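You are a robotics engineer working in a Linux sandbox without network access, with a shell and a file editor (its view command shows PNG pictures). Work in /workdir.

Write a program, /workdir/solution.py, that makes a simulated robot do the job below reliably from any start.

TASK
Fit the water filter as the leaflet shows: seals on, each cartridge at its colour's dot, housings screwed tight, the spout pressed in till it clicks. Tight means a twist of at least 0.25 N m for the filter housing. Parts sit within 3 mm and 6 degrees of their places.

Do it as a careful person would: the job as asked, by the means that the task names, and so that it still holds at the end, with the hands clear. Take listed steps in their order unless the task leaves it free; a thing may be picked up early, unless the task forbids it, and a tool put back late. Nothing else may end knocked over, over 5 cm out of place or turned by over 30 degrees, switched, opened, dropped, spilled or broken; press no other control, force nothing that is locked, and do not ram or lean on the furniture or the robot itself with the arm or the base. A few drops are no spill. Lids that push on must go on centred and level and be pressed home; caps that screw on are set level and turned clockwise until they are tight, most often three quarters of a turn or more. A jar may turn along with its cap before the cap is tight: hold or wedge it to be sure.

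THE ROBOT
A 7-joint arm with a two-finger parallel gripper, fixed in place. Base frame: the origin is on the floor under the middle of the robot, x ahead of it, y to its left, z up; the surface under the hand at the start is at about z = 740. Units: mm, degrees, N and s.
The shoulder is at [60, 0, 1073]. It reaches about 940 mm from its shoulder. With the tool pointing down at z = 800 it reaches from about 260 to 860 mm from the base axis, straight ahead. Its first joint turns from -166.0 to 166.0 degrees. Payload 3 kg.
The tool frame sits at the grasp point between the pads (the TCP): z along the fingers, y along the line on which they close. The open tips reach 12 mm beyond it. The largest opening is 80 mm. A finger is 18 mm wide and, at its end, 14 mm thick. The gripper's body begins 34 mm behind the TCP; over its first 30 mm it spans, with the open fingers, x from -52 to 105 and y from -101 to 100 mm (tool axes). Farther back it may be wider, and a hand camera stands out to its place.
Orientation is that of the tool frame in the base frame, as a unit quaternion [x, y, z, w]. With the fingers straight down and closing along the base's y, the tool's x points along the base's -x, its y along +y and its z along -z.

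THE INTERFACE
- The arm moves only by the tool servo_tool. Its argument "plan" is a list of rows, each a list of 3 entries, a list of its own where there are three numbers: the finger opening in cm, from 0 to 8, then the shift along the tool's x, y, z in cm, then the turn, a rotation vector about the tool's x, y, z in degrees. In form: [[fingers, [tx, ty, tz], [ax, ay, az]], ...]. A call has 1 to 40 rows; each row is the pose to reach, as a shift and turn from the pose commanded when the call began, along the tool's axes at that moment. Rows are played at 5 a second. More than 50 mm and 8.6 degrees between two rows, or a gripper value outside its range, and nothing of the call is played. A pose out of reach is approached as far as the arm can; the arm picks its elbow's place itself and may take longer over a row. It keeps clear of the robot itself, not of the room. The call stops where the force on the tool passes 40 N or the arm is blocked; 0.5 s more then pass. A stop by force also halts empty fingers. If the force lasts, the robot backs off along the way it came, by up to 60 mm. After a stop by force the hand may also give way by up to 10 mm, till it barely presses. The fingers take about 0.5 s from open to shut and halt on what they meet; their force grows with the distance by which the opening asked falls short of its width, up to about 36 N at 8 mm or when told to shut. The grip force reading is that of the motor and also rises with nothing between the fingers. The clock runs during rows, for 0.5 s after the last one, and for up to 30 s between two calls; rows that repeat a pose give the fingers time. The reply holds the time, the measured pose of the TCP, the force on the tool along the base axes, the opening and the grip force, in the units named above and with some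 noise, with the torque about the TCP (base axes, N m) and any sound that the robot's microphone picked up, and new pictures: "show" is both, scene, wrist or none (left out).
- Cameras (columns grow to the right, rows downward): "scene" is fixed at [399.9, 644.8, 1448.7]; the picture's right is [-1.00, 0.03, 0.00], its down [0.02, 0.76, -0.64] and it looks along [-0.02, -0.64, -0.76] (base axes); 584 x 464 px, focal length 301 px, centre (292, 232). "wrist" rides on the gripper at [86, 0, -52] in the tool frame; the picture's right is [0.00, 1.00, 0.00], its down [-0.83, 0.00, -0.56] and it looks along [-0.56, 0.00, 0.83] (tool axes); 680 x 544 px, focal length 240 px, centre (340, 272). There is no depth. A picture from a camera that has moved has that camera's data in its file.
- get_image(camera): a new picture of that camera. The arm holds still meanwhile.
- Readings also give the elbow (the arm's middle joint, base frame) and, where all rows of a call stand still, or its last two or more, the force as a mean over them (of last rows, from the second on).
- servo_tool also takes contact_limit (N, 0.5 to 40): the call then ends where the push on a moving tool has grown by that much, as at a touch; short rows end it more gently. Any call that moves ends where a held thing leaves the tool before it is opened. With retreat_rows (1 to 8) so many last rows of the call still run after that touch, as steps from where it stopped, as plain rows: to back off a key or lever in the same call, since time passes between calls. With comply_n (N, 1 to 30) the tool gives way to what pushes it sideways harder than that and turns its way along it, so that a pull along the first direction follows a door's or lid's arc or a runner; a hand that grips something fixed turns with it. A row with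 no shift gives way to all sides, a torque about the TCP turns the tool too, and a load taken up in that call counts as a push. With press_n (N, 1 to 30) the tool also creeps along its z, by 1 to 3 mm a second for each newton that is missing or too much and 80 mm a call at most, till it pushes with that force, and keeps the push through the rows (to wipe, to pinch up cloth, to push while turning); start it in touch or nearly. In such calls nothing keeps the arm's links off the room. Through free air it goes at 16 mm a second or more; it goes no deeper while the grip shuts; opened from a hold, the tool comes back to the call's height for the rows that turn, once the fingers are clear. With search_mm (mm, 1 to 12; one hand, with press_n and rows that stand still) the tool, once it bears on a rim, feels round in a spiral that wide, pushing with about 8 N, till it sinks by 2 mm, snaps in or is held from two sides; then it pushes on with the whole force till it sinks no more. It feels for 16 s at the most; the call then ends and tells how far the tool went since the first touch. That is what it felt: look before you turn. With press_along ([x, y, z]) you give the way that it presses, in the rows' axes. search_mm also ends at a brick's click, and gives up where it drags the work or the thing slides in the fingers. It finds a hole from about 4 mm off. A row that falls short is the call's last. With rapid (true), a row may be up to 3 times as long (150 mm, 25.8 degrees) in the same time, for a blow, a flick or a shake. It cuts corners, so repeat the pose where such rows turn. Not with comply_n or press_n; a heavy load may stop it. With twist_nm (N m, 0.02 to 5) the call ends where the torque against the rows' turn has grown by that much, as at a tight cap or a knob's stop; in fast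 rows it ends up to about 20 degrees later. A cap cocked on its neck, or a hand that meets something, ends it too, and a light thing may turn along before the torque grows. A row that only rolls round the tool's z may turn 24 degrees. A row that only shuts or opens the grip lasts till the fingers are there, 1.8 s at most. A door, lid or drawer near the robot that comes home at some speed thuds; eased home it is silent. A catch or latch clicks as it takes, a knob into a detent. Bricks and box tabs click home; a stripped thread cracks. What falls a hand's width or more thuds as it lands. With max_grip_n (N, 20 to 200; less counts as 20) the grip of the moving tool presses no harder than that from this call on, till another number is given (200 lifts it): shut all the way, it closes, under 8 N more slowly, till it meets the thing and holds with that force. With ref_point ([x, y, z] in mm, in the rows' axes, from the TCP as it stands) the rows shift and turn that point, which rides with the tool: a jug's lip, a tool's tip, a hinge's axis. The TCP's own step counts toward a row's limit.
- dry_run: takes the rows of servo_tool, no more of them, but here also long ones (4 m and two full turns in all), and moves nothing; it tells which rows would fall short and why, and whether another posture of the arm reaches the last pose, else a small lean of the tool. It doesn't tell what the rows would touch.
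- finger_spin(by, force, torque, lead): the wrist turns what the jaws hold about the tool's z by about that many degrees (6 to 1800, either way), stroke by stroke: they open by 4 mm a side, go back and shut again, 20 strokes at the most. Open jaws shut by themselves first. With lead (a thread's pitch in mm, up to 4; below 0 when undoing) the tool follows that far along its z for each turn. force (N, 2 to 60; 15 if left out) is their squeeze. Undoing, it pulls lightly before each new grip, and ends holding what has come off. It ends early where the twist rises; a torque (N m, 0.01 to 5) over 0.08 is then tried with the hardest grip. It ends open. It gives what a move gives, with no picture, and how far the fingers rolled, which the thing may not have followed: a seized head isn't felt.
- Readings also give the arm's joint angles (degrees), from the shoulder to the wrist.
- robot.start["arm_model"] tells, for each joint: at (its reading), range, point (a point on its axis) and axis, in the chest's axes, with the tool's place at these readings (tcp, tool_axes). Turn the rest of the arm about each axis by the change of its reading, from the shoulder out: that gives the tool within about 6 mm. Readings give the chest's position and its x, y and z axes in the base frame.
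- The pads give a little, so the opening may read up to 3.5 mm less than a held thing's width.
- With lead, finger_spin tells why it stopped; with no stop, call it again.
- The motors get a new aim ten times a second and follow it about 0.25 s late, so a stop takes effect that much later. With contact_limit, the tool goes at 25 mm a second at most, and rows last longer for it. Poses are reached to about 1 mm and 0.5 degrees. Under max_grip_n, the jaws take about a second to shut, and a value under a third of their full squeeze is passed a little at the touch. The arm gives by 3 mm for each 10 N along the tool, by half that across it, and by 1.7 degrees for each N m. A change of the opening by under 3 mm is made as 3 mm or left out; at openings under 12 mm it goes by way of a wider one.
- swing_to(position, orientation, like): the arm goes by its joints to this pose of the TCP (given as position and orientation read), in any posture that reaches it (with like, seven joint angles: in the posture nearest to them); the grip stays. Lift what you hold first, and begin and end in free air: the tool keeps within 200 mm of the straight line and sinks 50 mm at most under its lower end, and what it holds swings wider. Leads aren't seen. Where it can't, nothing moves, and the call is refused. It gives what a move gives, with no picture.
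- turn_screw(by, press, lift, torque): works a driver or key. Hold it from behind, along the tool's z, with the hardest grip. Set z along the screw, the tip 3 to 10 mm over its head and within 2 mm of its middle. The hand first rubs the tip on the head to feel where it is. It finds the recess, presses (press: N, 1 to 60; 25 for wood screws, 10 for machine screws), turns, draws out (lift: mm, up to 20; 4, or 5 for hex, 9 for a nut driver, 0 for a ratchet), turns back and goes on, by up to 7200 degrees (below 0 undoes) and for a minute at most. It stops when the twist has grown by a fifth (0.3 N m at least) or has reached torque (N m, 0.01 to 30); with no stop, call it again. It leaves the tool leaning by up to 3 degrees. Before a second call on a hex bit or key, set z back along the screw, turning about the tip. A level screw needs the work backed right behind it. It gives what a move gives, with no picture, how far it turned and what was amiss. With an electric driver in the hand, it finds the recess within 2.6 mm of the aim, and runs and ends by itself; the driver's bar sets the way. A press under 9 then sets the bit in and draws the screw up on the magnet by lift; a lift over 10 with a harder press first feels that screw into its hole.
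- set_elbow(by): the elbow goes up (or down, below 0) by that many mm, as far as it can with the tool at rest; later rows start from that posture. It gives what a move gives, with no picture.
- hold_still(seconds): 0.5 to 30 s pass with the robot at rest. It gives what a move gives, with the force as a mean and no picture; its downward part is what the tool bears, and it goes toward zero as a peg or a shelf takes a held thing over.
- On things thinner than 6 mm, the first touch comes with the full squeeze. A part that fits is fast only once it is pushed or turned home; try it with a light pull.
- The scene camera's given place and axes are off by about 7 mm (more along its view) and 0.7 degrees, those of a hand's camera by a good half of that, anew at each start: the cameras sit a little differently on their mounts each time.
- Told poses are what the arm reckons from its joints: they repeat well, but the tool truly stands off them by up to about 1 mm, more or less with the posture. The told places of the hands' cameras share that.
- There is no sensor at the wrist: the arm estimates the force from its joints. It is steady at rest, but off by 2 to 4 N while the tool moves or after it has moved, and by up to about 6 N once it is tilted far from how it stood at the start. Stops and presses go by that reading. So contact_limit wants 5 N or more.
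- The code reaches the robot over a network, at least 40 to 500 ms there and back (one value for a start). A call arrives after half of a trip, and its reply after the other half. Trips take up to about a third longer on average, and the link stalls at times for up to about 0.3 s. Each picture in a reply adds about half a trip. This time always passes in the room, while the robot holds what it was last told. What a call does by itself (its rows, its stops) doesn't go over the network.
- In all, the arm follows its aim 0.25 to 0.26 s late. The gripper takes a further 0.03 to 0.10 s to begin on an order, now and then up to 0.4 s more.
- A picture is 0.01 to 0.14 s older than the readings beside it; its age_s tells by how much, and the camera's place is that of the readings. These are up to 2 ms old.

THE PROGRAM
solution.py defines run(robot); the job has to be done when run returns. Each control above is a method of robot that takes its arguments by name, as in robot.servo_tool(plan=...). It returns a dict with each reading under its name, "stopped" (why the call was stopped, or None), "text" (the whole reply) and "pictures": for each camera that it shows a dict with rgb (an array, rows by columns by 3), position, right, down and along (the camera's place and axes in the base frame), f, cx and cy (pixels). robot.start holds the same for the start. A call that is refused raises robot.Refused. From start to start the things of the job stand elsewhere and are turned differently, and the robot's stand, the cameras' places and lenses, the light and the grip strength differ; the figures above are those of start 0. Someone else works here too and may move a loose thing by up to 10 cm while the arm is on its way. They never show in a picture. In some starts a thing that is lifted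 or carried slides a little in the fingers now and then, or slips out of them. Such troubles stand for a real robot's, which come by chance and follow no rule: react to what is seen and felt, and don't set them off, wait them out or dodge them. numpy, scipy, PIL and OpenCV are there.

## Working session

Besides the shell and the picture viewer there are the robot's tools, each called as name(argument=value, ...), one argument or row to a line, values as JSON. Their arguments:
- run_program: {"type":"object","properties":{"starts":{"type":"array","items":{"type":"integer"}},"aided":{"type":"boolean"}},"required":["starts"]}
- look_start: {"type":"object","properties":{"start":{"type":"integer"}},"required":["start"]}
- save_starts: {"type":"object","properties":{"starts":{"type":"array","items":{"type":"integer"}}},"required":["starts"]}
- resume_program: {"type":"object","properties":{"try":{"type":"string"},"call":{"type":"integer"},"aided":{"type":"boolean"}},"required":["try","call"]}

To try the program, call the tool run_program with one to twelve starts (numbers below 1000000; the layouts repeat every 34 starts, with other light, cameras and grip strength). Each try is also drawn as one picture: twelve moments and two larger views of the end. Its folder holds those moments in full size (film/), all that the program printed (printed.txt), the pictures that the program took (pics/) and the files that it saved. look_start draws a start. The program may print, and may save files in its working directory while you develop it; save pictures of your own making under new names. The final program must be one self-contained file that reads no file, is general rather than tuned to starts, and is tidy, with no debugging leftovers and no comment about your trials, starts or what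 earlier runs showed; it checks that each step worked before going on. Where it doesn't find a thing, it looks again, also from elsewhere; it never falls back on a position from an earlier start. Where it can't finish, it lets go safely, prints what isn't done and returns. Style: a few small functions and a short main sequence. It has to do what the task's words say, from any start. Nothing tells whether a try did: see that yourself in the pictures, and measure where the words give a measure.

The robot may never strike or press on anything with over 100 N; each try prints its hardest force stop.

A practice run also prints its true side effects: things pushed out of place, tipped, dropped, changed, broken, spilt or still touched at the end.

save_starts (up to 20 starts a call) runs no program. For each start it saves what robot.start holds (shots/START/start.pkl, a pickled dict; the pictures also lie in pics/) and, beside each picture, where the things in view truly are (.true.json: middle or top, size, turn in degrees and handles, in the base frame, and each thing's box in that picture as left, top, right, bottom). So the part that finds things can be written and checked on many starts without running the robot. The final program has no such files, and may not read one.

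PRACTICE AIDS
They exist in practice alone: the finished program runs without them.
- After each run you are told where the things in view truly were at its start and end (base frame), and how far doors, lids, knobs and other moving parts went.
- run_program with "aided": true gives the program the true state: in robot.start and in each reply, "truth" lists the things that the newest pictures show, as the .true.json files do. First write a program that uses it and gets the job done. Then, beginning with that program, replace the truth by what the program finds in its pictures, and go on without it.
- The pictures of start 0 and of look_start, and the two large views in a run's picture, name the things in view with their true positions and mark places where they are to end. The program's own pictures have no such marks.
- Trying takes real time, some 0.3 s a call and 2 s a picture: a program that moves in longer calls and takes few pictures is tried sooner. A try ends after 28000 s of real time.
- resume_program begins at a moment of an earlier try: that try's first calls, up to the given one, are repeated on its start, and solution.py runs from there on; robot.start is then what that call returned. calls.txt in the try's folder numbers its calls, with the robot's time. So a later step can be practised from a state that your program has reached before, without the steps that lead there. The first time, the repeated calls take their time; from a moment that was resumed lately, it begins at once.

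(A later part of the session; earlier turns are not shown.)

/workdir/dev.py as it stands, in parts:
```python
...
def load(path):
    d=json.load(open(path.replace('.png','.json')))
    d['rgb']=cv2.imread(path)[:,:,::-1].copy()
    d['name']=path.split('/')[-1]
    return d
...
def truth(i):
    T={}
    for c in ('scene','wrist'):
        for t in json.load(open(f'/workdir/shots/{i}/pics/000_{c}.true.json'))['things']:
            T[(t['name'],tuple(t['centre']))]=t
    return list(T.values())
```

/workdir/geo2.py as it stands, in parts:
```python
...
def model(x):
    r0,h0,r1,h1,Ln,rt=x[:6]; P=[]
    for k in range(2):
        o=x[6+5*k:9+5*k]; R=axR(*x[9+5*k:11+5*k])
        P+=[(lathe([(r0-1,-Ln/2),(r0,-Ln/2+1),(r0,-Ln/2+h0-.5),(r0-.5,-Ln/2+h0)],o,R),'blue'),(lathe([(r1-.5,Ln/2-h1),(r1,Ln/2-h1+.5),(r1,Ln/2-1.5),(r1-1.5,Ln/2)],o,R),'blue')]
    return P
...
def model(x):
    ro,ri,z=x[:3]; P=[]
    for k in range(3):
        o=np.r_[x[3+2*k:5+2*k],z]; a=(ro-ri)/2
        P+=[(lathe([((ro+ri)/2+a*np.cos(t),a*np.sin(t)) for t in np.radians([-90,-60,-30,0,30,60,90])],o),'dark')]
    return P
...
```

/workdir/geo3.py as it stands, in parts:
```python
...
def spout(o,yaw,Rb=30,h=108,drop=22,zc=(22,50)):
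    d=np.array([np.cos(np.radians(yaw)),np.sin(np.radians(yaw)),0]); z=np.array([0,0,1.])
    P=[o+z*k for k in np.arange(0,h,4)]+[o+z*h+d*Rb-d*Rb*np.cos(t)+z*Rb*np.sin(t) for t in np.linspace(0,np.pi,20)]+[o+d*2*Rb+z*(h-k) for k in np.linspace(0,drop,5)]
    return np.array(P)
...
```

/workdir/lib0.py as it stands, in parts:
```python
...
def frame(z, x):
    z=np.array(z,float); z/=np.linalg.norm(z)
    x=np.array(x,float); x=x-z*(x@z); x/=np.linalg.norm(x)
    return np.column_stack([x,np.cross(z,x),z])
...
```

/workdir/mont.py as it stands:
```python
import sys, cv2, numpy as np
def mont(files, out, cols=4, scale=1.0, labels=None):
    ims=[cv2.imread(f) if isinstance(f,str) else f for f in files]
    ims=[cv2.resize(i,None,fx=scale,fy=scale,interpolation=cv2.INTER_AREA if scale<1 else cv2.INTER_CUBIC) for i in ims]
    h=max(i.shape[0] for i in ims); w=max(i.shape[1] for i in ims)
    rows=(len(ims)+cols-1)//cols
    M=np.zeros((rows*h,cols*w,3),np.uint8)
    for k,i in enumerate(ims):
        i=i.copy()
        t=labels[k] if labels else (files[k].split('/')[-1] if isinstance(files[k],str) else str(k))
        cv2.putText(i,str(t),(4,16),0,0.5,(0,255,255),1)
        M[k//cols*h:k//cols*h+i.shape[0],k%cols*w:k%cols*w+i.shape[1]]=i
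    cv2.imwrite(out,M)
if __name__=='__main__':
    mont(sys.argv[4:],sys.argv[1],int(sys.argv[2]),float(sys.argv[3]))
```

View /workdir/v/a.png

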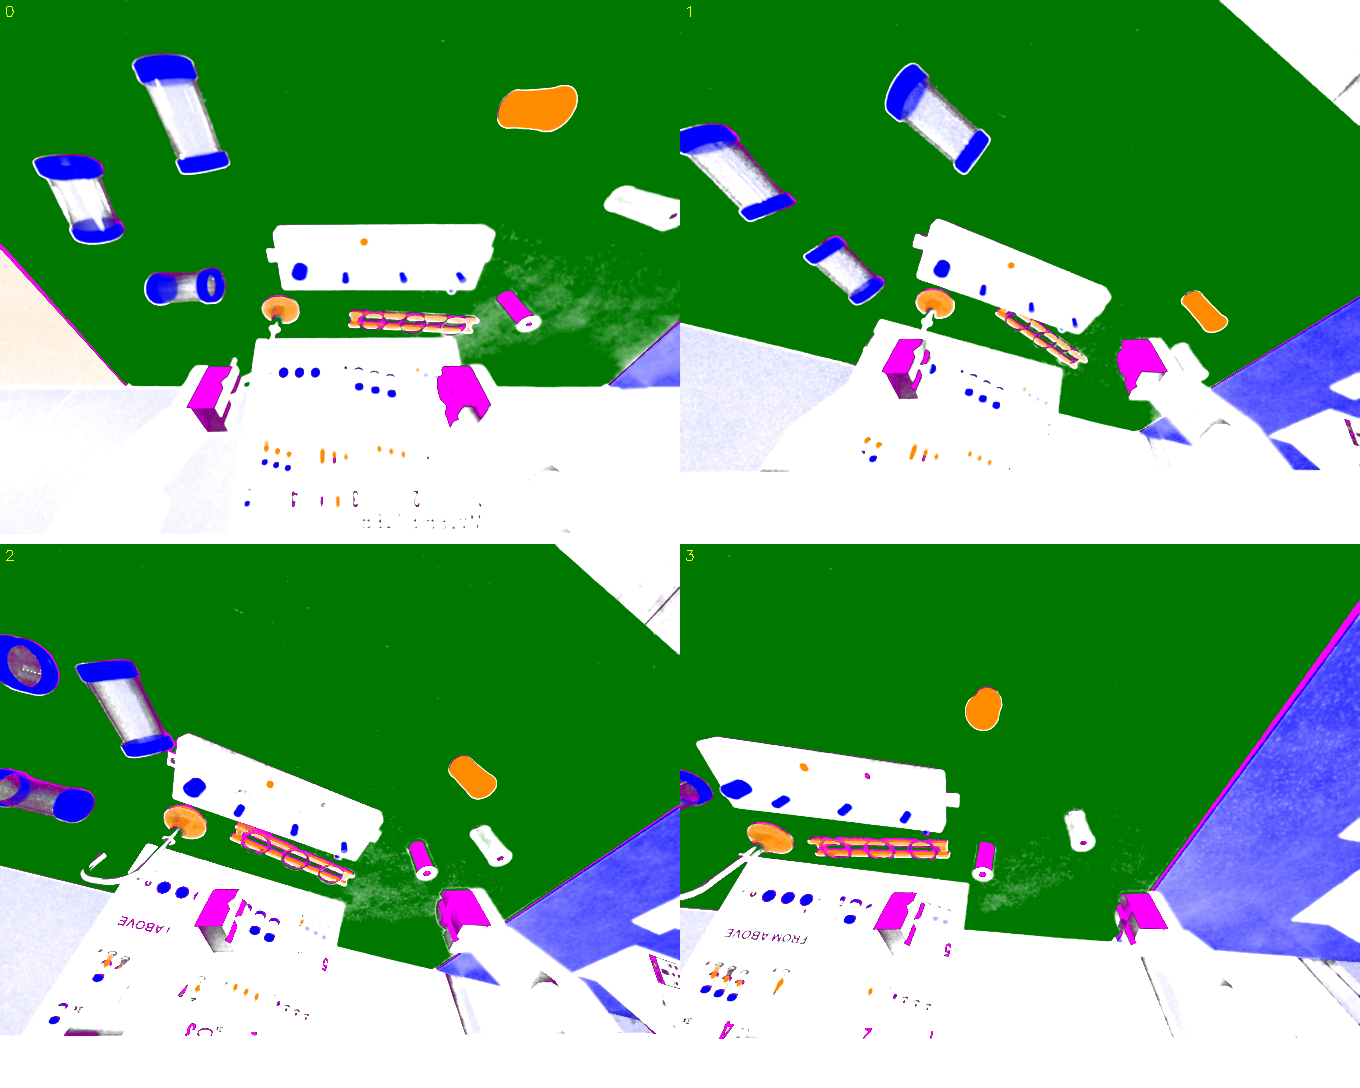

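```bash
cd /workdir && cat > lay.py <<'E'
from dev import *
import pickle
im=np.full((1000,1300,3),255,np.uint8)
col={'seal':(0,0,0),'cart':(0,140,255),'hous':(255,0,0),'spou':(0,160,0),'leaf':(0,0,255)}
for i in range(34):
    T=truth(i); S=np.array([t['centre'] for t in T if 'seal' in t['name']])
    s=pickle.load(open(f'shots/{i}/start.pkl','rb')); p=np.array(s['position'])
    if not len(S): print(i,'no seals'); continue
    c=S.mean(0); az=np.arctan2(c[1],c[0]-60)
    print(i,len(T),len(S),'az %.0f r %.0f start az %.0f r %.0f z %.0f'%(np.degrees(az),np.hypot(c[0]-60,c[1]),np.degrees(np.arctan2(p[1],p[0]-60)),np.hypot(p[0]-60,p[1]),p[2]),[ (t['name'],t['centre']) for t in T if not any(k in t['name'] for k in ('seal','cartridge','housing','spout'))],end=' | ' if i%2==0 else '\n')
    R=Rot.from_euler('z',-az).as_matrix()
    for t in T:
        q=R@(np.array(t['centre'])-[60,0,0])
        for k in col:
            if k in t['name']: cv2.circle(im,(int(650-q[1]),int(980-q[0])),5,col[k],-1)
for r in range(200,1000,100): cv2.circle(im,(650,980),r,(200,200,200),1)
cv2.imwrite('v/a.png',cv2.resize(im,None,fx=.6,fy=.6,interpolation=cv2.INTER_AREA))
E
python lay.py
```

```text
0 10 3 az 20 r 723 start az 59 r 443 z 1035 [] | 1 10 3 az 11 r 734 start az 43 r 485 z 1023 []
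2 10 3 az -22 r 774 start az -75 r 415 z 1108 [] | 3 10 3 az 25 r 761 start az -17 r 340 z 1109 []
4 11 4 az -56 r 727 start az -71 r 420 z 1024 [] | 5 10 3 az 8 r 769 start az 0 r 373 z 1064 []
6 10 3 az 18 r 716 start az 48 r 443 z 1107 [] | 7 10 3 az 17 r 737 start az 10 r 335 z 1082 []
8 10 3 az 18 r 714 start az 21 r 320 z 1109 [] | 9 10 3 az 31 r 778 start az 46 r 442 z 1088 []
10 12 4 az 18 r 722 start az 2 r 473 z 1026 [] | 11 10 3 az -19 r 781 start az -10 r 372 z 1049 []
12 10 3 az 22 r 756 start az 38 r 429 z 1031 [] | 13 10 3 az 29 r 780 start az 36 r 363 z 1107 []
14 10 3 az 12 r 756 start az 23 r 355 z 1090 [] | 15 12 4 az 6 r 678 start az -4 r 480 z 1101 []
16 11 4 az 15 r 689 start az 39 r 436 z 1006 [] | 17 10 3 az 15 r 775 start az 49 r 519 z 1041 []
18 10 3 az 9 r 707 start az -16 r 323 z 1112 [] | 19 10 3 az 18 r 732 start az -39 r 329 z 1112 []
20 11 4 az 18 r 717 start az 36 r 470 z 1056 [] | 21 10 3 az 17 r 720 start az -32 r 413 z 1083 []
22 10 3 az 20 r 750 start az 22 r 354 z 1112 [] | 23 11 3 az 24 r 782 start az 13 r 427 z 1057 []
24 11 4 az 25 r 733 start az 42 r 509 z 1021 [] | 25 10 3 az 29 r 797 start az 11 r 398 z 1107 []
26 11 3 az 28 r 792 start az 7 r 475 z 1102 [] | 27 10 3 az 24 r 761 start az 60 r 515 z 1029 []
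28 10 3 az 22 r 749 start az 6 r 340 z 1055 [] | 29 10 3 az 19 r 736 start az -24 r 398 z 1106 []
30 10 3 az 86 r 794 start az 76 r 368 z 1092 [] | 31 10 3 az -19 r 767 start az -66 r 480 z 1038 []
32 10 3 az 20 r 745 start az 21 r 359 z 1098 [] | 33 10 3 az 1 r 690 start az 37 r 436 z 1018 []
```

View /workdir/v/a.png

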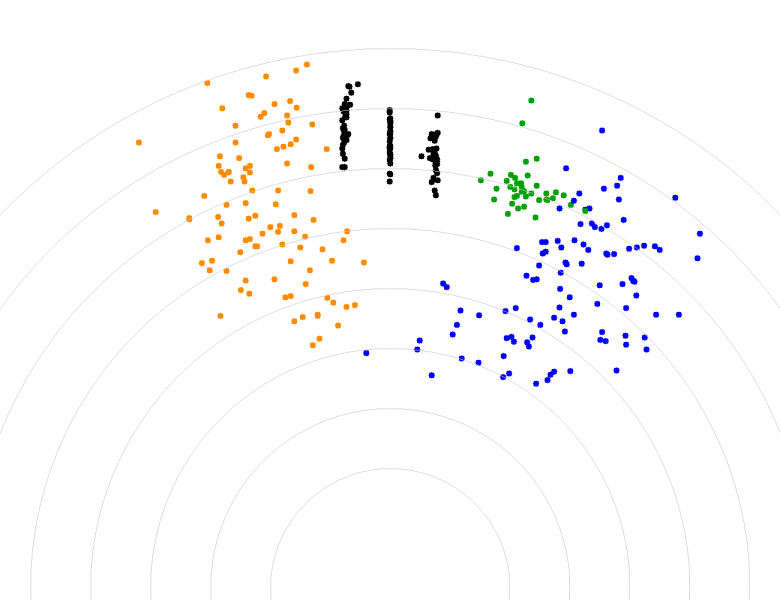

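```bash
cd /workdir && python -c "
from dev import *
for i in (4,10,23): print(i,sorted([(t['name'][:9],t['centre']) for t in truth(i)]))
" | cut -c1-700
mkdir -p src && cat > src/a_geo.py <<'E'
"""Fits the water filter: seals, cartridges, housings, spout.

Lengths are in mm and angles in degrees. A pose is a 4x4 matrix in the base frame.
"""
from collections import namedtuple
from functools import lru_cache
from itertools import product

import cv2
import numpy as np
from scipy.ndimage import gaussian_filter1d
from scipy.optimize import least_squares
from scipy.spatial.transform import Rotation

inv, norm = np.linalg.inv, np.linalg.norm

TABLE = 740


class Trouble(Exception):
    """A step did not work."""


# ---------------------------------------------------------------- poses

def nudge(shift=(0, 0, 0), turn=(0, 0, 0)):
    """The pose made of a shift and a rotation vector."""
    result = np.eye(4)
    result[:3, :3] = cv2.Rodrigues(np.radians(np.array(turn, float)))[0]
    result[:3, 3] = shift
    return result


def pose(place=(0, 0, 0), spin=0, lean=0):
    """The pose that is spun about z, then leant about its own y."""
    return nudge(place, (0, 0, spin)) @ nudge(turn=(0, lean, 0))


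def downward(place, spin, tilt=0):
    """A tool pose that points down; a tilt below 0 lifts the camera's side."""
    return pose(place, spin, 180 - tilt)


def raised(where, height):
    return nudge((0, 0, height)) @ where


def backed(tool, distance):
    return tool @ nudge((0, 0, -distance))


def turn_of(where):
    return Rotation.from_matrix(where[:3, :3]).as_rotvec(degrees=True)


def apply(where, points):
    return np.asarray(points) @ where[:3, :3].T + where[:3, 3]


def distance(a, b):
    return norm(a[:3, 3] - b[:3, 3])


def bearing(vector):
    return np.degrees(np.arctan2(vector[1], vector[0]))


def between(a, b, step=40, turn=7.5):
    """Poses on the straight way from a to b, with b and without a."""
    way = inv(a) @ b
    shift, rotation = way[:3, 3], turn_of(way)
    count = int(max(norm(shift) / step, norm(rotation) / turn)) + 1
    return [a @ nudge(shift * k / count, rotation * k / count) for k in range(1, count + 1)]


E
cat > src/b_shapes.py <<'E'
# ---------------------------------------------------------------- shapes

def rod(radius, bottom, top, where=np.eye(4)):
    """Points on the side of a cylinder round the z axis of a pose."""
    angles = np.linspace(0, 2 * np.pi, 32 if radius > 8 else 16, endpoint=False)
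    levels = np.linspace(bottom, top, int(np.ceil((top - bottom) / 8)) + 1)
    return apply(where, [(radius * np.cos(a), radius * np.sin(a), z) for z in levels for a in angles])


def block(low, high, step=8):
    """Points that fill a box."""
    return np.array(list(product(*(np.linspace(a, b, int(np.ceil((b - a) / step)) + 1) for a, b in zip(low, high)))))


def tube(radius, line):
    """Short rods along a line in the x-z plane."""
    return [rod(radius, 0, norm(b - a), pose(a, 0, np.degrees(np.arctan2(b[0] - a[0], b[2] - a[2]))))
            for a, b in zip(line, line[1:])]


# pieces: convex clouds of points, each with the tint it shows against its background.
# probes: points that should (weight above 0) or should not show a tint.
Shape = namedtuple("Shape", "pieces probes")

PINS = [pose((u, 0, 0)) for u in (-85, 0, 85)]
SOCKET = pose((155, 0, 0))
HEAD = Shape(
    [(np.vstack([block((-129 + e, -60 + e, z), (189 - e, 44 - e, z)) for e, z in ((1.2, 1.2), (0, 4), (0, 26), (1.2, 28.8), (4, 30))]), "plain"),
     (rod(11.8, 30, 50, SOCKET), "blue")]
    + [(np.vstack([rod(5.9, 46, 64.5, pin), rod(4.4, 66, 66, pin)]), "blue") for pin in PINS],
    [(block((-115, -50, 28), (175, 34, 28), 42), "white", 1),
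     (block((-115, -74, 0), (175, -74, 0), 30), "plain", -1),
     (block((-150, -40, 0), (-150, 30, 0), 70), "plain", -.3),
     (apply(SOCKET, [(0, 0, 40), (0, 0, 48)]), "blue", .5),
     (np.vstack([apply(pin, [(0, 0, 56)]) for pin in PINS]), "blue", .5)])


E
cat > src/c_see.py <<'E'
# ---------------------------------------------------------------- seeing

def ramp(value, zero, one):
    return np.clip((value - zero) / (one - zero), 0, 1)


def tints_of(rgb):
    """How far each pixel shows each tint, with the green table as the measure of the light."""
    red, green, blue = cv2.split(rgb)
    table = rgb[(green > 1.15 * np.maximum(red, blue)) & (green > 20)]
    light = np.median(table, 0) / (.68, 1, .75) if len(table) > 2000 else np.full(3, 110)
    red, green, blue = cv2.split(cv2.GaussianBlur(rgb, (0, 0), .6) / light.astype(np.float32))
    level = (red + green + blue) / 3 + .03
    tints = {"plain": ramp((green - np.maximum(red, blue)) / level, .22, .1),
             "blue": ramp((blue - green) / level, .1, .5),
             "orange": ramp((red - green) / level, .05, .3)}
    grey = tints["plain"] * (1 - tints["blue"]) * (1 - tints["orange"])
    return {**tints, "black": grey * ramp(level, .6, .35), "white": grey * ramp(level, .55, .8)}


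def sample(image, pixels):
    pixels = (pixels - .5).astype(np.float32)
    return cv2.remap(image, pixels[..., 0], pixels[..., 1], cv2.INTER_LINEAR)


def hand_boxes(opening):
    """Boxes, as low and high corner in the tool's frame, that hold the fingers, the palm and the camera."""
    gap = opening / 2
    finger = np.array([((-9, gap, -6), (9, gap + 14, 12)), ((-11, gap, -34), (11, gap + 27, -6))])
    return np.vstack([finger, np.sort(finger * (1, -1, 1), 1),
                      [((-32, -102, -105), (32, 102, -34)), ((-52, -45, -200), (50, 45, -40))],
                      [((30, -25, -110), (110, 25, -38))]])


class View:
    """A picture from the wrist camera."""

    def __init__(self, picture, tool, opening):
        self.rgb = picture["rgb"].astype(np.float32)
        self.tints = tints_of(self.rgb)
        self.tool = tool
        self.told = np.eye(4)
        self.told[:3, :3] = Rotation.from_matrix(np.column_stack([picture[k] for k in ("right", "down", "along")])).as_matrix()
        self.told[:3, 3] = picture["position"]
        self.camera = self.told
        self.focal, self.centre = picture["f"], np.array([picture["cx"], picture["cy"]])
        self.opening = opening
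        self.remount(np.eye(4))

    def remount(self, mount):
        """Takes in how the camera truly sits on the hand, and marks the pixels that the hand leaves free."""
        self.camera = self.told @ mount
        self.free = np.zeros(self.rgb.shape[:2], np.float32)
        self.free[4:-4, 4:-4] = 1
        for low, high in hand_boxes(self.opening)[:5]:
            corners = apply(inv(self.camera) @ self.tool, block(low - 2, high + 2, 1000))
            cv2.fillConvexPoly(self.free, cv2.convexHull(self.pixels(corners).astype(np.int32)), 0)

    def pixels(self, points):
        """Where points, given in the camera's frame, lie in the picture."""
        return points[..., :2] / np.maximum(points[..., 2:], 1) * self.focal + self.centre


def blend(views, tint, points):
    """The mean of a tint at a grid of points, over the views that see them."""
    total, count = 0, .05
    for view in views:
        pixels = view.pixels(apply(inv(view.camera), points))
        seen = sample(view.free, pixels)
        total, count = total + seen * sample(view.tints[tint], pixels), count + seen
    return total / count


def search(views, shape, stances, middle, reach=560, step=4, most=6):
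    """The best matches of a shape's probes, as (score, pose), with the stances shifted over the table."""
    rim = int(max(norm(points, axis=1).max() for points, _, _ in shape.probes) / step) + 2
    size = 2 * (reach // step) + 1
    ticks = (np.arange(size + 2 * rim) - size // 2 - rim) * step
    x, y = np.meshgrid(middle[0] + ticks, middle[1] + ticks, indexing="ij")
    layer = lru_cache(None)(lambda tint, k: blend(views, tint, np.dstack([x, y, np.full_like(x, k * step)])))
    scores = np.zeros((len(stances), size, size), np.float32)
    for score, stance in zip(scores, stances):
        for points, tint, weight in shape.probes:
            for i, j, k in np.round(apply(stance, points) / step).astype(int) + (rim, rim, 0):
                score += weight / len(points) * layer(tint, k)[i:i + size, j:j + size]
    best, found = scores.max(0), []
    for _ in range(most):
        i, j = np.unravel_index(best.argmax(), best.shape)
        found.append((best[i, j], nudge((x[i + rim, 0], y[0, j + rim], 0)) @ stances[scores[:, i, j].argmax()]))
        cv2.circle(best, (int(j), int(i)), 24 // step, -9, -1)
    return found


def outline(pixels):
    """Spots round a cloud of pixels: the two points that each lies between, their shares, the outward normal."""
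    ends = cv2.convexHull(pixels.astype(np.float32), returnPoints=False).ravel()
    ends = np.column_stack([ends, np.roll(ends, -1)])
    sides = pixels[ends[:, 1]] - pixels[ends[:, 0]]
    lengths = norm(sides, axis=1) + 1e-9
    reached = np.cumsum(lengths)
    count = int(np.clip(reached[-1] / 3, 12, 120))
    marks = (np.arange(count) + .5) * reached[-1] / count
    side = np.searchsorted(reached, marks)
    share = (reached[side] - marks) / lengths[side]
    return ends[side], np.column_stack([share, 1 - share])[..., None], sides[side, ::-1] * (1, -1) / lengths[side, None]


def edge_offsets(view, tint, spots, normals, reach):
    """How far along its normal from each spot the picture has an edge where the tint ends; nan for none."""
    steps = np.arange(-reach - 3, reach + 3.1, .5)
    line = spots[:, None] + normals[:, None] * steps[:, None]
    slope = norm(gaussian_filter1d(sample(view.rgb, line), 1.2, 1, 1), axis=2)
    shown = sample(view.tints[tint], line)
    before, peak, after = slope[:, 5:-7], slope[:, 6:-6], slope[:, 7:-5]
    drop = shown[:, 2:-10] - shown[:, 10:-2]
    merit = ((peak >= before) & (peak > after) & (drop > .25)) * drop * np.sqrt(peak)
    best = np.arange(len(spots)), merit.argmax(1)
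    fine = (before - after)[best] / (2 * (before - 2 * peak + after)[best] - 1e-9)
    return np.where(merit[best] > 0, steps[6:-6][best[1]] + fine / 2, np.nan)


def match_edges(view, shape, relative, reach):
    """Pairs the shape's outline, at a pose in the camera's frame, with edges in the picture."""
    clouds = [(points, view.pixels(apply(relative, points)), tint) for points, tint in shape.pieces]
    inside = {tint: np.zeros_like(view.free) for _, tint in shape.pieces}
    for _, pixels, tint in clouds:
        cv2.fillConvexPoly(inside[tint], cv2.convexHull(pixels.astype(np.int32)), 1)
    pairs = []
    for points, pixels, tint in clouds:
        ends, shares, normals = outline(pixels)
        spots = (pixels[ends] * shares).sum(1)
        seen = (sample(view.free, spots[None]) > .99)[0] & (sample(inside[tint], (spots + 2.5 * normals)[None]) < .5)[0]
        edges = spots + normals * edge_offsets(view, tint, spots, normals, reach)[:, None]
        pairs.append((points[ends][seen], shares[seen], normals[seen], edges[seen]))
    return [np.concatenate(column) for column in zip(*pairs)]


def fit(views, shape, relative, spread, reaches=(6, 3, 2, 1.5)):
    """The numbers, about as large as spread, for which relative(numbers, view) lays the shape on the edges.

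    Also gives the share of the outline that then lies on an edge.
    """
    def misses(units):
        return np.concatenate([
            (((view.pixels(apply(relative(units * spread, view), ends)) * shares).sum(1) - edges) * normals).sum(1)
            for view, (ends, shares, normals, edges) in zip(views, pairs)])

    units = np.zeros(len(spread))
    for reach in reaches:
        pairs = [match_edges(view, shape, relative(units * spread, view), reach) for view in views]
        soft = max(.4, reach / 5)
        units = least_squares(lambda u: np.r_[np.nan_to_num(misses(u)), u * soft], units,
                              loss="cauchy", f_scale=soft, max_nfev=12).x
    left = np.abs(misses(units))
    return units * spread, np.sum(left < 1) / max(len(left), 30)


E
cat > t1.py <<'E'
import glob,time,sys
exec(''.join(open(f).read() for f in sorted(glob.glob('src/[a-c]_*.py'))))
import dev
from mont import mont
np.set_printoptions(precision=2,suppress=True,linewidth=170)
MT=np.eye(4); MT[:3,:3]=np.column_stack([[0,1,0],[-.8275,0,-.5615],[-.5615,0,.8275]]); MT[:3,3]=[86,0,-52]
def lv(f,op=80):
    d=dev.load(f); c=np.eye(4); c[:3,:3]=np.column_stack([d['right'],d['down'],d['along']]); c[:3,3]=d['position']
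    return View(d,c@inv(MT),op)
def draw(v,items,s=1):
    im=cv2.resize(np.clip(v.rgb[:,:,::-1]*1.3*(.6+.4*v.free[...,None]),0,255).astype(np.uint8),None,fx=s,fy=s,interpolation=cv2.INTER_CUBIC)
    for shape,w in items:
        for P,t in shape.pieces:
            h=cv2.convexHull((v.pixels(apply(inv(v.camera)@w,P))*s-.5).astype(np.float32))
            cv2.polylines(im,[np.round(h*16).astype(np.int32)],True,(0,0,255),1,cv2.LINE_AA,4)
    return im
if __name__=='__main__':
  ims=[]
  for f in sorted(glob.glob('runs/014_start*/pics/00[257]_wrist.png')):
    v=lv(f); t0=time.time()
    r=search([v],HEAD,[pose((0,0,TABLE),a) for a in range(0,360,6)],v.tool[:3,3],most=2)
    w=r[0][1]; t1=time.time()
    x,sup=fit([v],HEAD,lambda x,view:inv(view.camera)@w@nudge(x[:3],x[3:]),np.array([20,20,3,.3,.3,10]))
    print(f[9:],np.array([a for a,b in r]),w[:2,3],x,round(sup,2),'%.1f %.1f'%(t1-t0,time.time()-t1))
    ims.append(draw(v,[(HEAD,w@nudge(x[:3],x[3:]))]))
  mont(ims[:12],'v/a.png',4,.6)
E
python t1.py
```

```text
4 [('black car', [583.0, -447.0, 775.0]), ('black sea', [415.0, -668.0, 754.0]), ('black sea', [464.0, -604.0, 754.0]), ('black sea', [513.0, -541.0, 754.0]), ('filter ho', [116.0, -595.0, 767.0]), ('filter ho', [118.0, -768.0, 767.0]), ('filter ho', [205.0, -745.0, 790.0]), ('orange ca', [389.0, -280.0, 775.0]), ('seal rest', [464.0, -604.0, 746.0]), ('spout', [307.0, -766.0, 818.0]), ('white car', [622.0, -276.0, 775.0])]
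10 [('black car', [702.0, 401.0, 775.0]), ('black sea', [730.0, 307.0, 754.0]), ('black sea', [745.0, 228.0, 754.0]), ('black sea', [759.0, 150.0, 754.0]), ('filter ho', [515.0, -66.0, 767.0]), ('filter ho', [563.0, -202.0, 767.0]), ('filter ho', [743.0, -127.0, 767.0]), ('orange ca', [512.0, 414.0, 775.0]), ('seal rest', [745.0, 228.0, 746.0]), ('spout', [732.0, 10.0, 818.0]), ('spout sta', [729.0, 40.0, 754.0]), ('white car', [637.0, 493.0, 775.0])]
23 [('black car', [711.0, 550.0, 775.0]), ('black sea', [772.0, 244.0, 754.0]), ('black sea', [772.0, 324.0, 754.0]), ('black sea', [772.0, 404.0, 754.0]), ('filter ho', [463.0, 21.0, 767.0]), ('filter ho', [682.0, -143.0, 767.0]), ('filter ho', [692.0, 2.0, 767.0]), ('orange ca', [427.0, 431.0, 775.0]), ('spout', [758.0, 104.0, 818.0]), ('spout sta', [758.0, 134.0, 754.0]), ('white car', [567.0, 522.0, 775.0])]
start1/pics/002_wrist.png [1.26 1.23] [837.29  29.57] [-0.46  7.11  0.55  0.   -0.01 -0.39] 0.12 0.1 0.1
start1/pics/005_wrist.png [1.71 1.42] [647.55  95.69] [ 5.15 -9.    7.77  1.02  0.05  0.37] 0.84 0.1 0.0
start1/pics/007_wrist.png [1.8  1.28] [648.51  89.76] [-2.87 -9.51  8.35  0.36  0.02  0.41] 0.86 0.1 0.0
start13/pics/002_wrist.png [1.08 1.04] [ 628.85 -107.3 ] [ -5.57   3.42 -15.19  -0.04   0.05  -3.59] 0.07 0.1 0.1
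start13/pics/005_wrist.png [1.61 1.32] [640.81 288.77] [ 0.69 -1.32 -0.88  0.98 -0.43 -0.49] 0.84 0.1 0.0
start13/pics/007_wrist.png [1.73 1.28] [641.47 293.63] [ 4.78 -3.37  0.9   1.27  0.11 -0.31] 0.83 0.1 0.0
start2/pics/002_wrist.png [1.56 1.28] [ 683.83 -203.  ] [-4.7   3.11 -3.15 -0.01  0.17  2.59] 0.94 0.1 0.0
start2/pics/005_wrist.png [1.74 1.23] [ 679.01 -200.23] [-1.27  3.19 -4.23 -0.6   0.03  2.68] 0.84 0.1 0.0
start2/pics/007_wrist.png [0.87 0.87] [1012.42  705.69] [-0.3  -3.84 -0.    0.03 -0.    3.19] 0.11 0.1 0.0
start30/pics/002_wrist.png [0.62 0.61] [ 176.51 -455.96] [0. 0. 0. 0. 0. 0.] 0.0 0.1 0.0
start30/pics/005_wrist.png [0.68 0.68] [1071.86 -196.01] [0. 0. 0. 0. 0. 0.] 0.0 0.1 0.0
start4/pics/002_wrist.png [1.86 1.37] [ 375.72 -532.65] [-1.95 -5.68  3.21  0.06 -0.04  3.48] 0.95 0.1 0.0
start4/pics/005_wrist.png [0.91 0.87] [ 915.12 -180.36] [11.49 -6.54 -0.01 -0.01  0.02  2.52] 0.05 0.1 0.0
start4/pics/007_wrist.png [0.88 0.85] [ 896.76 -162.76] [-2.01 12.25 -1.21 -0.02  0.14 -2.7 ] 0.23 0.1 0.0
start8/pics/002_wrist.png [1.05 1.03] [516.15 -79.17] [ 6.08 -1.05 -1.37 -0.   -0.03  2.85] 0.12 0.1 0.1
start8/pics/005_wrist.png [1.7 1.3] [635.49 196.35] [ 6.71 -2.11  0.21  0.01 -0.21 -0.13] 0.95 0.1 0.0
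start8/pics/007_wrist.png [1.84 1.34] [637.15 190.68] [ 1.89 -3.79  1.27 -0.15 -0.05  0.01] 0.88 0.1 0.0
```

View /workdir/v/a.png

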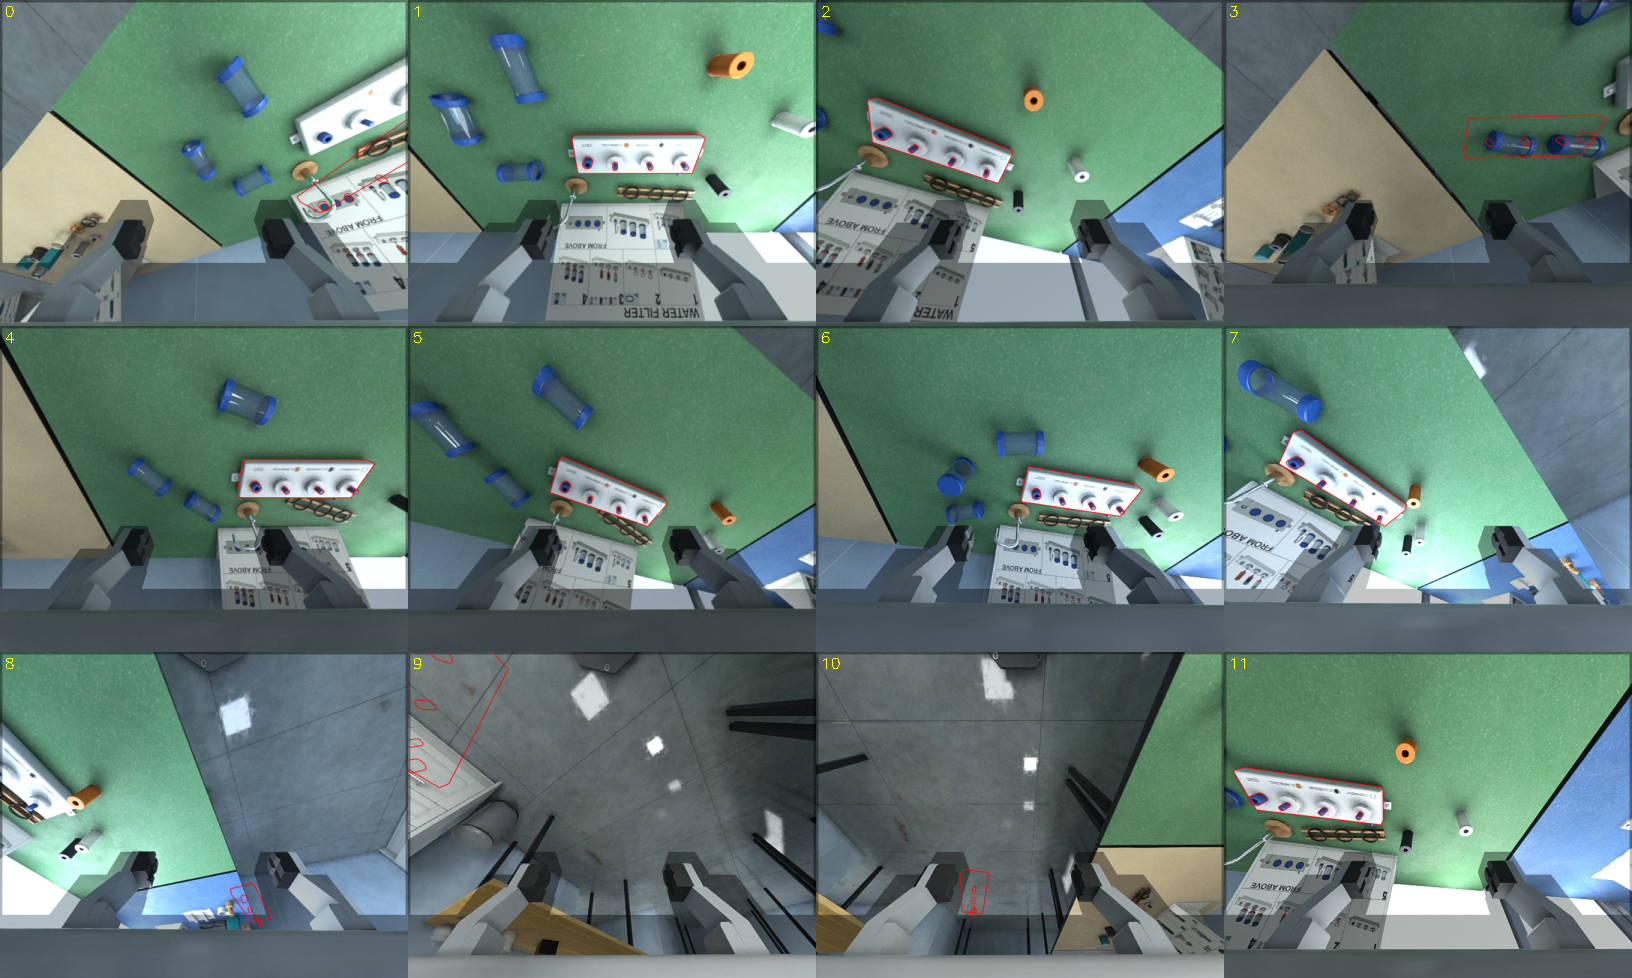

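```bash
cd /workdir && df -h . | tail -1 && cat > src/d_arm.py <<'E'
# ---------------------------------------------------------------- the arm

class Arm:
    """The robot, moved from pose to pose."""

    def __init__(self, robot):
        self.robot = robot
        self.model = {key: np.array(value, float) for key, value in robot.start["arm_model"].items()}
        self.chest = nudge(robot.start["chest position"])
        self.shoulder = apply(self.chest, self.model["point"][0]) * (1, 1, 0)
        self.opening = 80
        self.mount = np.eye(4)
        self.note(robot.start)

    def note(self, reply):
        self.reply, self.width = reply, reply["width"]
        self.tool = nudge(reply["position"], Rotation.from_quat(reply["orientation"]).as_rotvec(degrees=True))
        return reply

    def bearing(self, where):
        return bearing(where[:3, 3] - self.shoulder)

    def polar(self, direction, radius, height):
        return self.shoulder + apply(pose(spin=direction), (radius, 0, height))

    def forward(self, joints):
        """The tool's pose at these joint angles, and how it changes with each; a turn counts at 200 mm."""
        chain, points, axes = self.chest, [], []
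        for angle, point, axis in zip(joints - self.model["at"], self.model["point"], self.model["axis"]):
            points.append(apply(chain, point))
            axes.append(chain[:3, :3] @ axis)
            chain = chain @ nudge(point, axis * angle) @ nudge(-point)
        tool = chain @ nudge(self.model["tcp"], Rotation.from_matrix(self.model["tool_axes"].T).as_rotvec(degrees=True))
        return tool, np.radians(np.hstack([np.cross(axes, tool[:3, 3] - points), 200 * np.array(axes)]).T)

    def posture(self, goal, joints=None):
        """Joint angles, with the elbow up and well within their ranges, that reach the goal; else None."""
        if joints is None:
            roll = self.bearing(goal) - bearing(goal[:3, 1]) + 90
            joints = np.array([self.bearing(goal), 20, 0, 110, 0, 50, (roll + 225) % 360 - 225])
        low, high = self.model["range"].T + [(10, 10, 10, 32, 10, 12, 10), [-10] * 7]
        for _ in range(40):
            tool, change = self.forward(joints)
            error = np.r_[goal[:3, 3] - tool[:3, 3], 200 * np.radians(turn_of(goal @ inv(tool)))]
            undo = change.T @ inv(change @ change.T + 1e-3 * np.eye(6))
            step = undo @ error - (np.eye(7) - undo @ change) @ (joints * (0, 0, .6, 0, .1, 0, 0))
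            if norm(error) < .5 and norm(step) < .5:
                break
            joints = np.clip(joints + step / max(1, norm(step) / 25), low, high)
        return joints if norm(error) < 2 else None

    def swing(self, goal):
        joints = self.posture(goal)
        if joints is None:
            raise Trouble("a pose is out of reach")
        self.note(self.robot.swing_to(position=goal[:3, 3].tolist(), like=joints.tolist(),
                                      orientation=Rotation.from_matrix(goal[:3, :3]).as_quat().tolist()))

    def play(self, poses, **options):
        ways = [inv(self.tool) @ goal for goal in poses]
        plan = [[self.opening / 10, (way[:3, 3] / 10).tolist(), turn_of(way).tolist()] for way in ways]
        return self.note(self.robot.servo_tool(plan=plan, **options))

    def look(self):
        view = View(self.play([self.tool] * 2, show="wrist")["pictures"]["wrist"], self.tool, self.width)
        view.remount(self.mount)
        return view

    def look_from(self, goal):
        self.swing(goal)
        return self.look()


E
cat > src/e_find.py <<'E'
# ---------------------------------------------------------------- finding things

def refine(views, shape, guess, spread=(20, 20, 0, 0, 0, 20), **options):
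    """The pose near the guess, moved along the base's axes, that suits the pictures best, and how well."""
    def moved(numbers):
        return nudge(guess[:3, 3] + numbers[:3], numbers[3:]) @ nudge(-guess[:3, 3]) @ guess

    numbers, support = fit(views, shape, lambda x, view: inv(view.camera) @ moved(x), np.array(spread), **options)
    return moved(numbers), support


def spot_head(arm):
    """The head's rough pose, looked for from ever more directions."""
    ahead = arm.bearing(arm.tool)
    for radius, aside in product((460, 580), (0, -40, 40, 80, -80, -120, 120)):
        direction = np.clip(ahead + aside, -150, 150)
        view = arm.look_from(downward(arm.polar(direction, radius, TABLE + 300), direction))
        stances = [pose((0, 0, TABLE), spin) for spin in range(0, 360, 6)]
        for _, guess in search([view], HEAD, stances, view.tool[:3, 3], most=2):
            head, support = refine([view], HEAD, guess, (20, 20, 4, .5, .5, 10))
            if support > .6:
                return pose((*head[:2, 3], TABLE), bearing(head[:3, 0]))
    raise Trouble("the filter head was not found")


def calibrate(arm, rough):
    """Finds the head's exact pose and the camera's true seat from views all round it."""
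    def head(numbers):
        return rough @ nudge((*numbers[:2], 0), (0, 0, numbers[2]))

    views = [arm.look_from(downward(apply(rough, (30, 0, height)), arm.bearing(rough) + spin))
             for height, spin in ((200, -90), (200, 0), (145, 0), (200, 90), (145, 180), (220, 180))]
    numbers, support = fit(views, HEAD, lambda x, view: inv(view.told @ nudge(x[3:6], x[6:])) @ head(x),
                           np.array([20, 20, 5, 8, 8, 8, 1, 1, 1]), (14, 9, 5, 3, 2, 1.5))
    print('calib', numbers.round(2), support)
    if support < .6:
        raise Trouble("the filter head could not be measured")
    arm.mount = nudge(numbers[3:6], numbers[6:])
    for view in views:
        view.remount(arm.mount)
    return head(numbers), views


def survey(arm, head):
    """Views of the whole table, from the far side and from the near side."""
    ahead = arm.bearing(head)
    far = [downward(arm.polar(ahead + aside, 700, TABLE + 290), ahead + aside + 180, -18) for aside in (28, 0, -34)]
    near = [downward(arm.polar(ahead + aside, 470, TABLE + 290), ahead + aside) for aside in (-34, 0, 24)]
    return [arm.look_from(goal) for goal in far + near]


E
cat > tail_log.py <<'E'

# ======== dev logging
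import pickle as _pk, traceback as _tb, time as _time
np.set_printoptions(precision=2,suppress=True,linewidth=170)
_LOG=[]; _STATE={}
class _Proxy:
    def __init__(s,r): s._r=r; s.start=r.start; s.Refused=r.Refused
    def __getattr__(s,n):
        f=getattr(s._r,n)
        def g(**k):
            try: r=f(**k)
            except s._r.Refused as e:
                print('REFUSED',n,e); raise
            e={a:b for a,b in r.items() if a!='pictures'}; e['call']=n; e['args']=k
            e['pictures']={c:{a:b for a,b in p.items() if a!='rgb'} for c,p in r.get('pictures',{}).items()}
            _LOG.append(e)
            if r.get('stopped') or r.get('heard'): print('   #%d'%len(_LOG),n,np.array(r.get('position')),r.get('width'),str(r.get('stopped'))[:90],r.get('heard') or '')
            return r
        return g
_main=globals().get('experiment') or run
def run(robot):
    try: _main(_Proxy(robot))
    except Exception: _tb.print_exc(); print(_tb.format_exc()[-600:])
    _pk.dump({'log':_LOG,'state':_STATE,'start':{a:b for a,b in robot.start.items() if a!='pictures'}},open('log.pkl','wb'))
E
cat > x_survey.py <<'E'
def experiment(robot):
    arm=Arm(robot)
    head,views=calibrate(arm,spot_head(arm))
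    views+=survey(arm,head)
    _STATE.update(head=head,mount=arm.mount)
E
cat > build.sh <<'E'
#!/bin/bash
# build.sh [experiment files]
cd /workdir; cat src/*.py "$@" tail_log.py > solution.py; python -m py_compile solution.py
E
chmod +x build.sh; ./build.sh x_survey.py
cat > t2.py <<'E'
import glob,time,pickle
exec(''.join(open(f).read() for f in sorted(glob.glob('src/*.py'))))
np.set_printoptions(precision=1,suppress=True,linewidth=170)
class R: start=pickle.load(open('shots/0/start.pkl','rb'))
a=Arm(R)
print(a.forward(np.array(R.start['joint angles']))[0]-a.tool)
t=time.time()
for r,z,s,tl in [(460,1040,0,0),(700,1030,180,-18),(800,760,0,0),(780,760,0,0),(840,760,0,15),(840,760,180,-15),(895,795,0,25),(895,795,0,35),(450,830,0,45),(450,830,90,45),(450,830,90,-45),(450,830,0,-45),(600,830,0,45),(600,830,0,-45),(700,767,90,45),(360,767,0,0),(600,870,-110,0),(600,870,195,0)]:
    print(r,z,s,tl,a.posture(downward(a.polar(10,r,z),10+s,tl)))
print(time.time()-t)
E
python t2.py
```

```text
/dev/vda        252G  1.7G   80G   3% /
[[ 0.   0.  -0.  -0.1]
 [ 0.   0.   0.  -0.4]
 [ 0.   0.  -0.  -0.1]
 [ 0.   0.   0.   0. ]]
460 1040 0 0 [ 10.  -12.9   0.  137.8   0.   55.1  -0. ]
700 1030 180 -18 [  10.    20.1    0.   103.2    0.    38.7 -180. ]
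800 760 0 0 None
780 760 0 0 [10.  69.5  0.  53.4  0.  57.1 -0. ]
840 760 0 15 [10.  79.   0.  40.1 -0.  45.9 -0. ]
840 760 180 -15 [  10.    79.     0.    40.2   -0.    45.8 -180. ]
895 795 0 25 None
895 795 0 35 None
450 830 0 45 None
450 830 90 45 [  -6.5   19.     3.7  136.4   56.6   53.9 -149.5]
450 830 90 -45 [ 26.5  19.1  -3.7 136.4 -56.6  53.9 -30.5]
450 830 0 -45 [ 10.   32.1   0.  111.    0.   81.8  -0. ]
600 830 0 45 None
600 830 0 -45 [ 10.   58.7   0.   62.4   0.  103.9  -0. ]
700 767 90 45 [  -5.1   58.7    7.8   77.3   43.4   62.2 -127.6]
360 767 0 0 [ 10.   16.4  -0.  160.4  -0.    3.2   0. ]
600 870 -110 0 None
600 870 195 0 [  10.    24.8    0.   116.5    0.    38.7 -195. ]
0.11734366416931152
```

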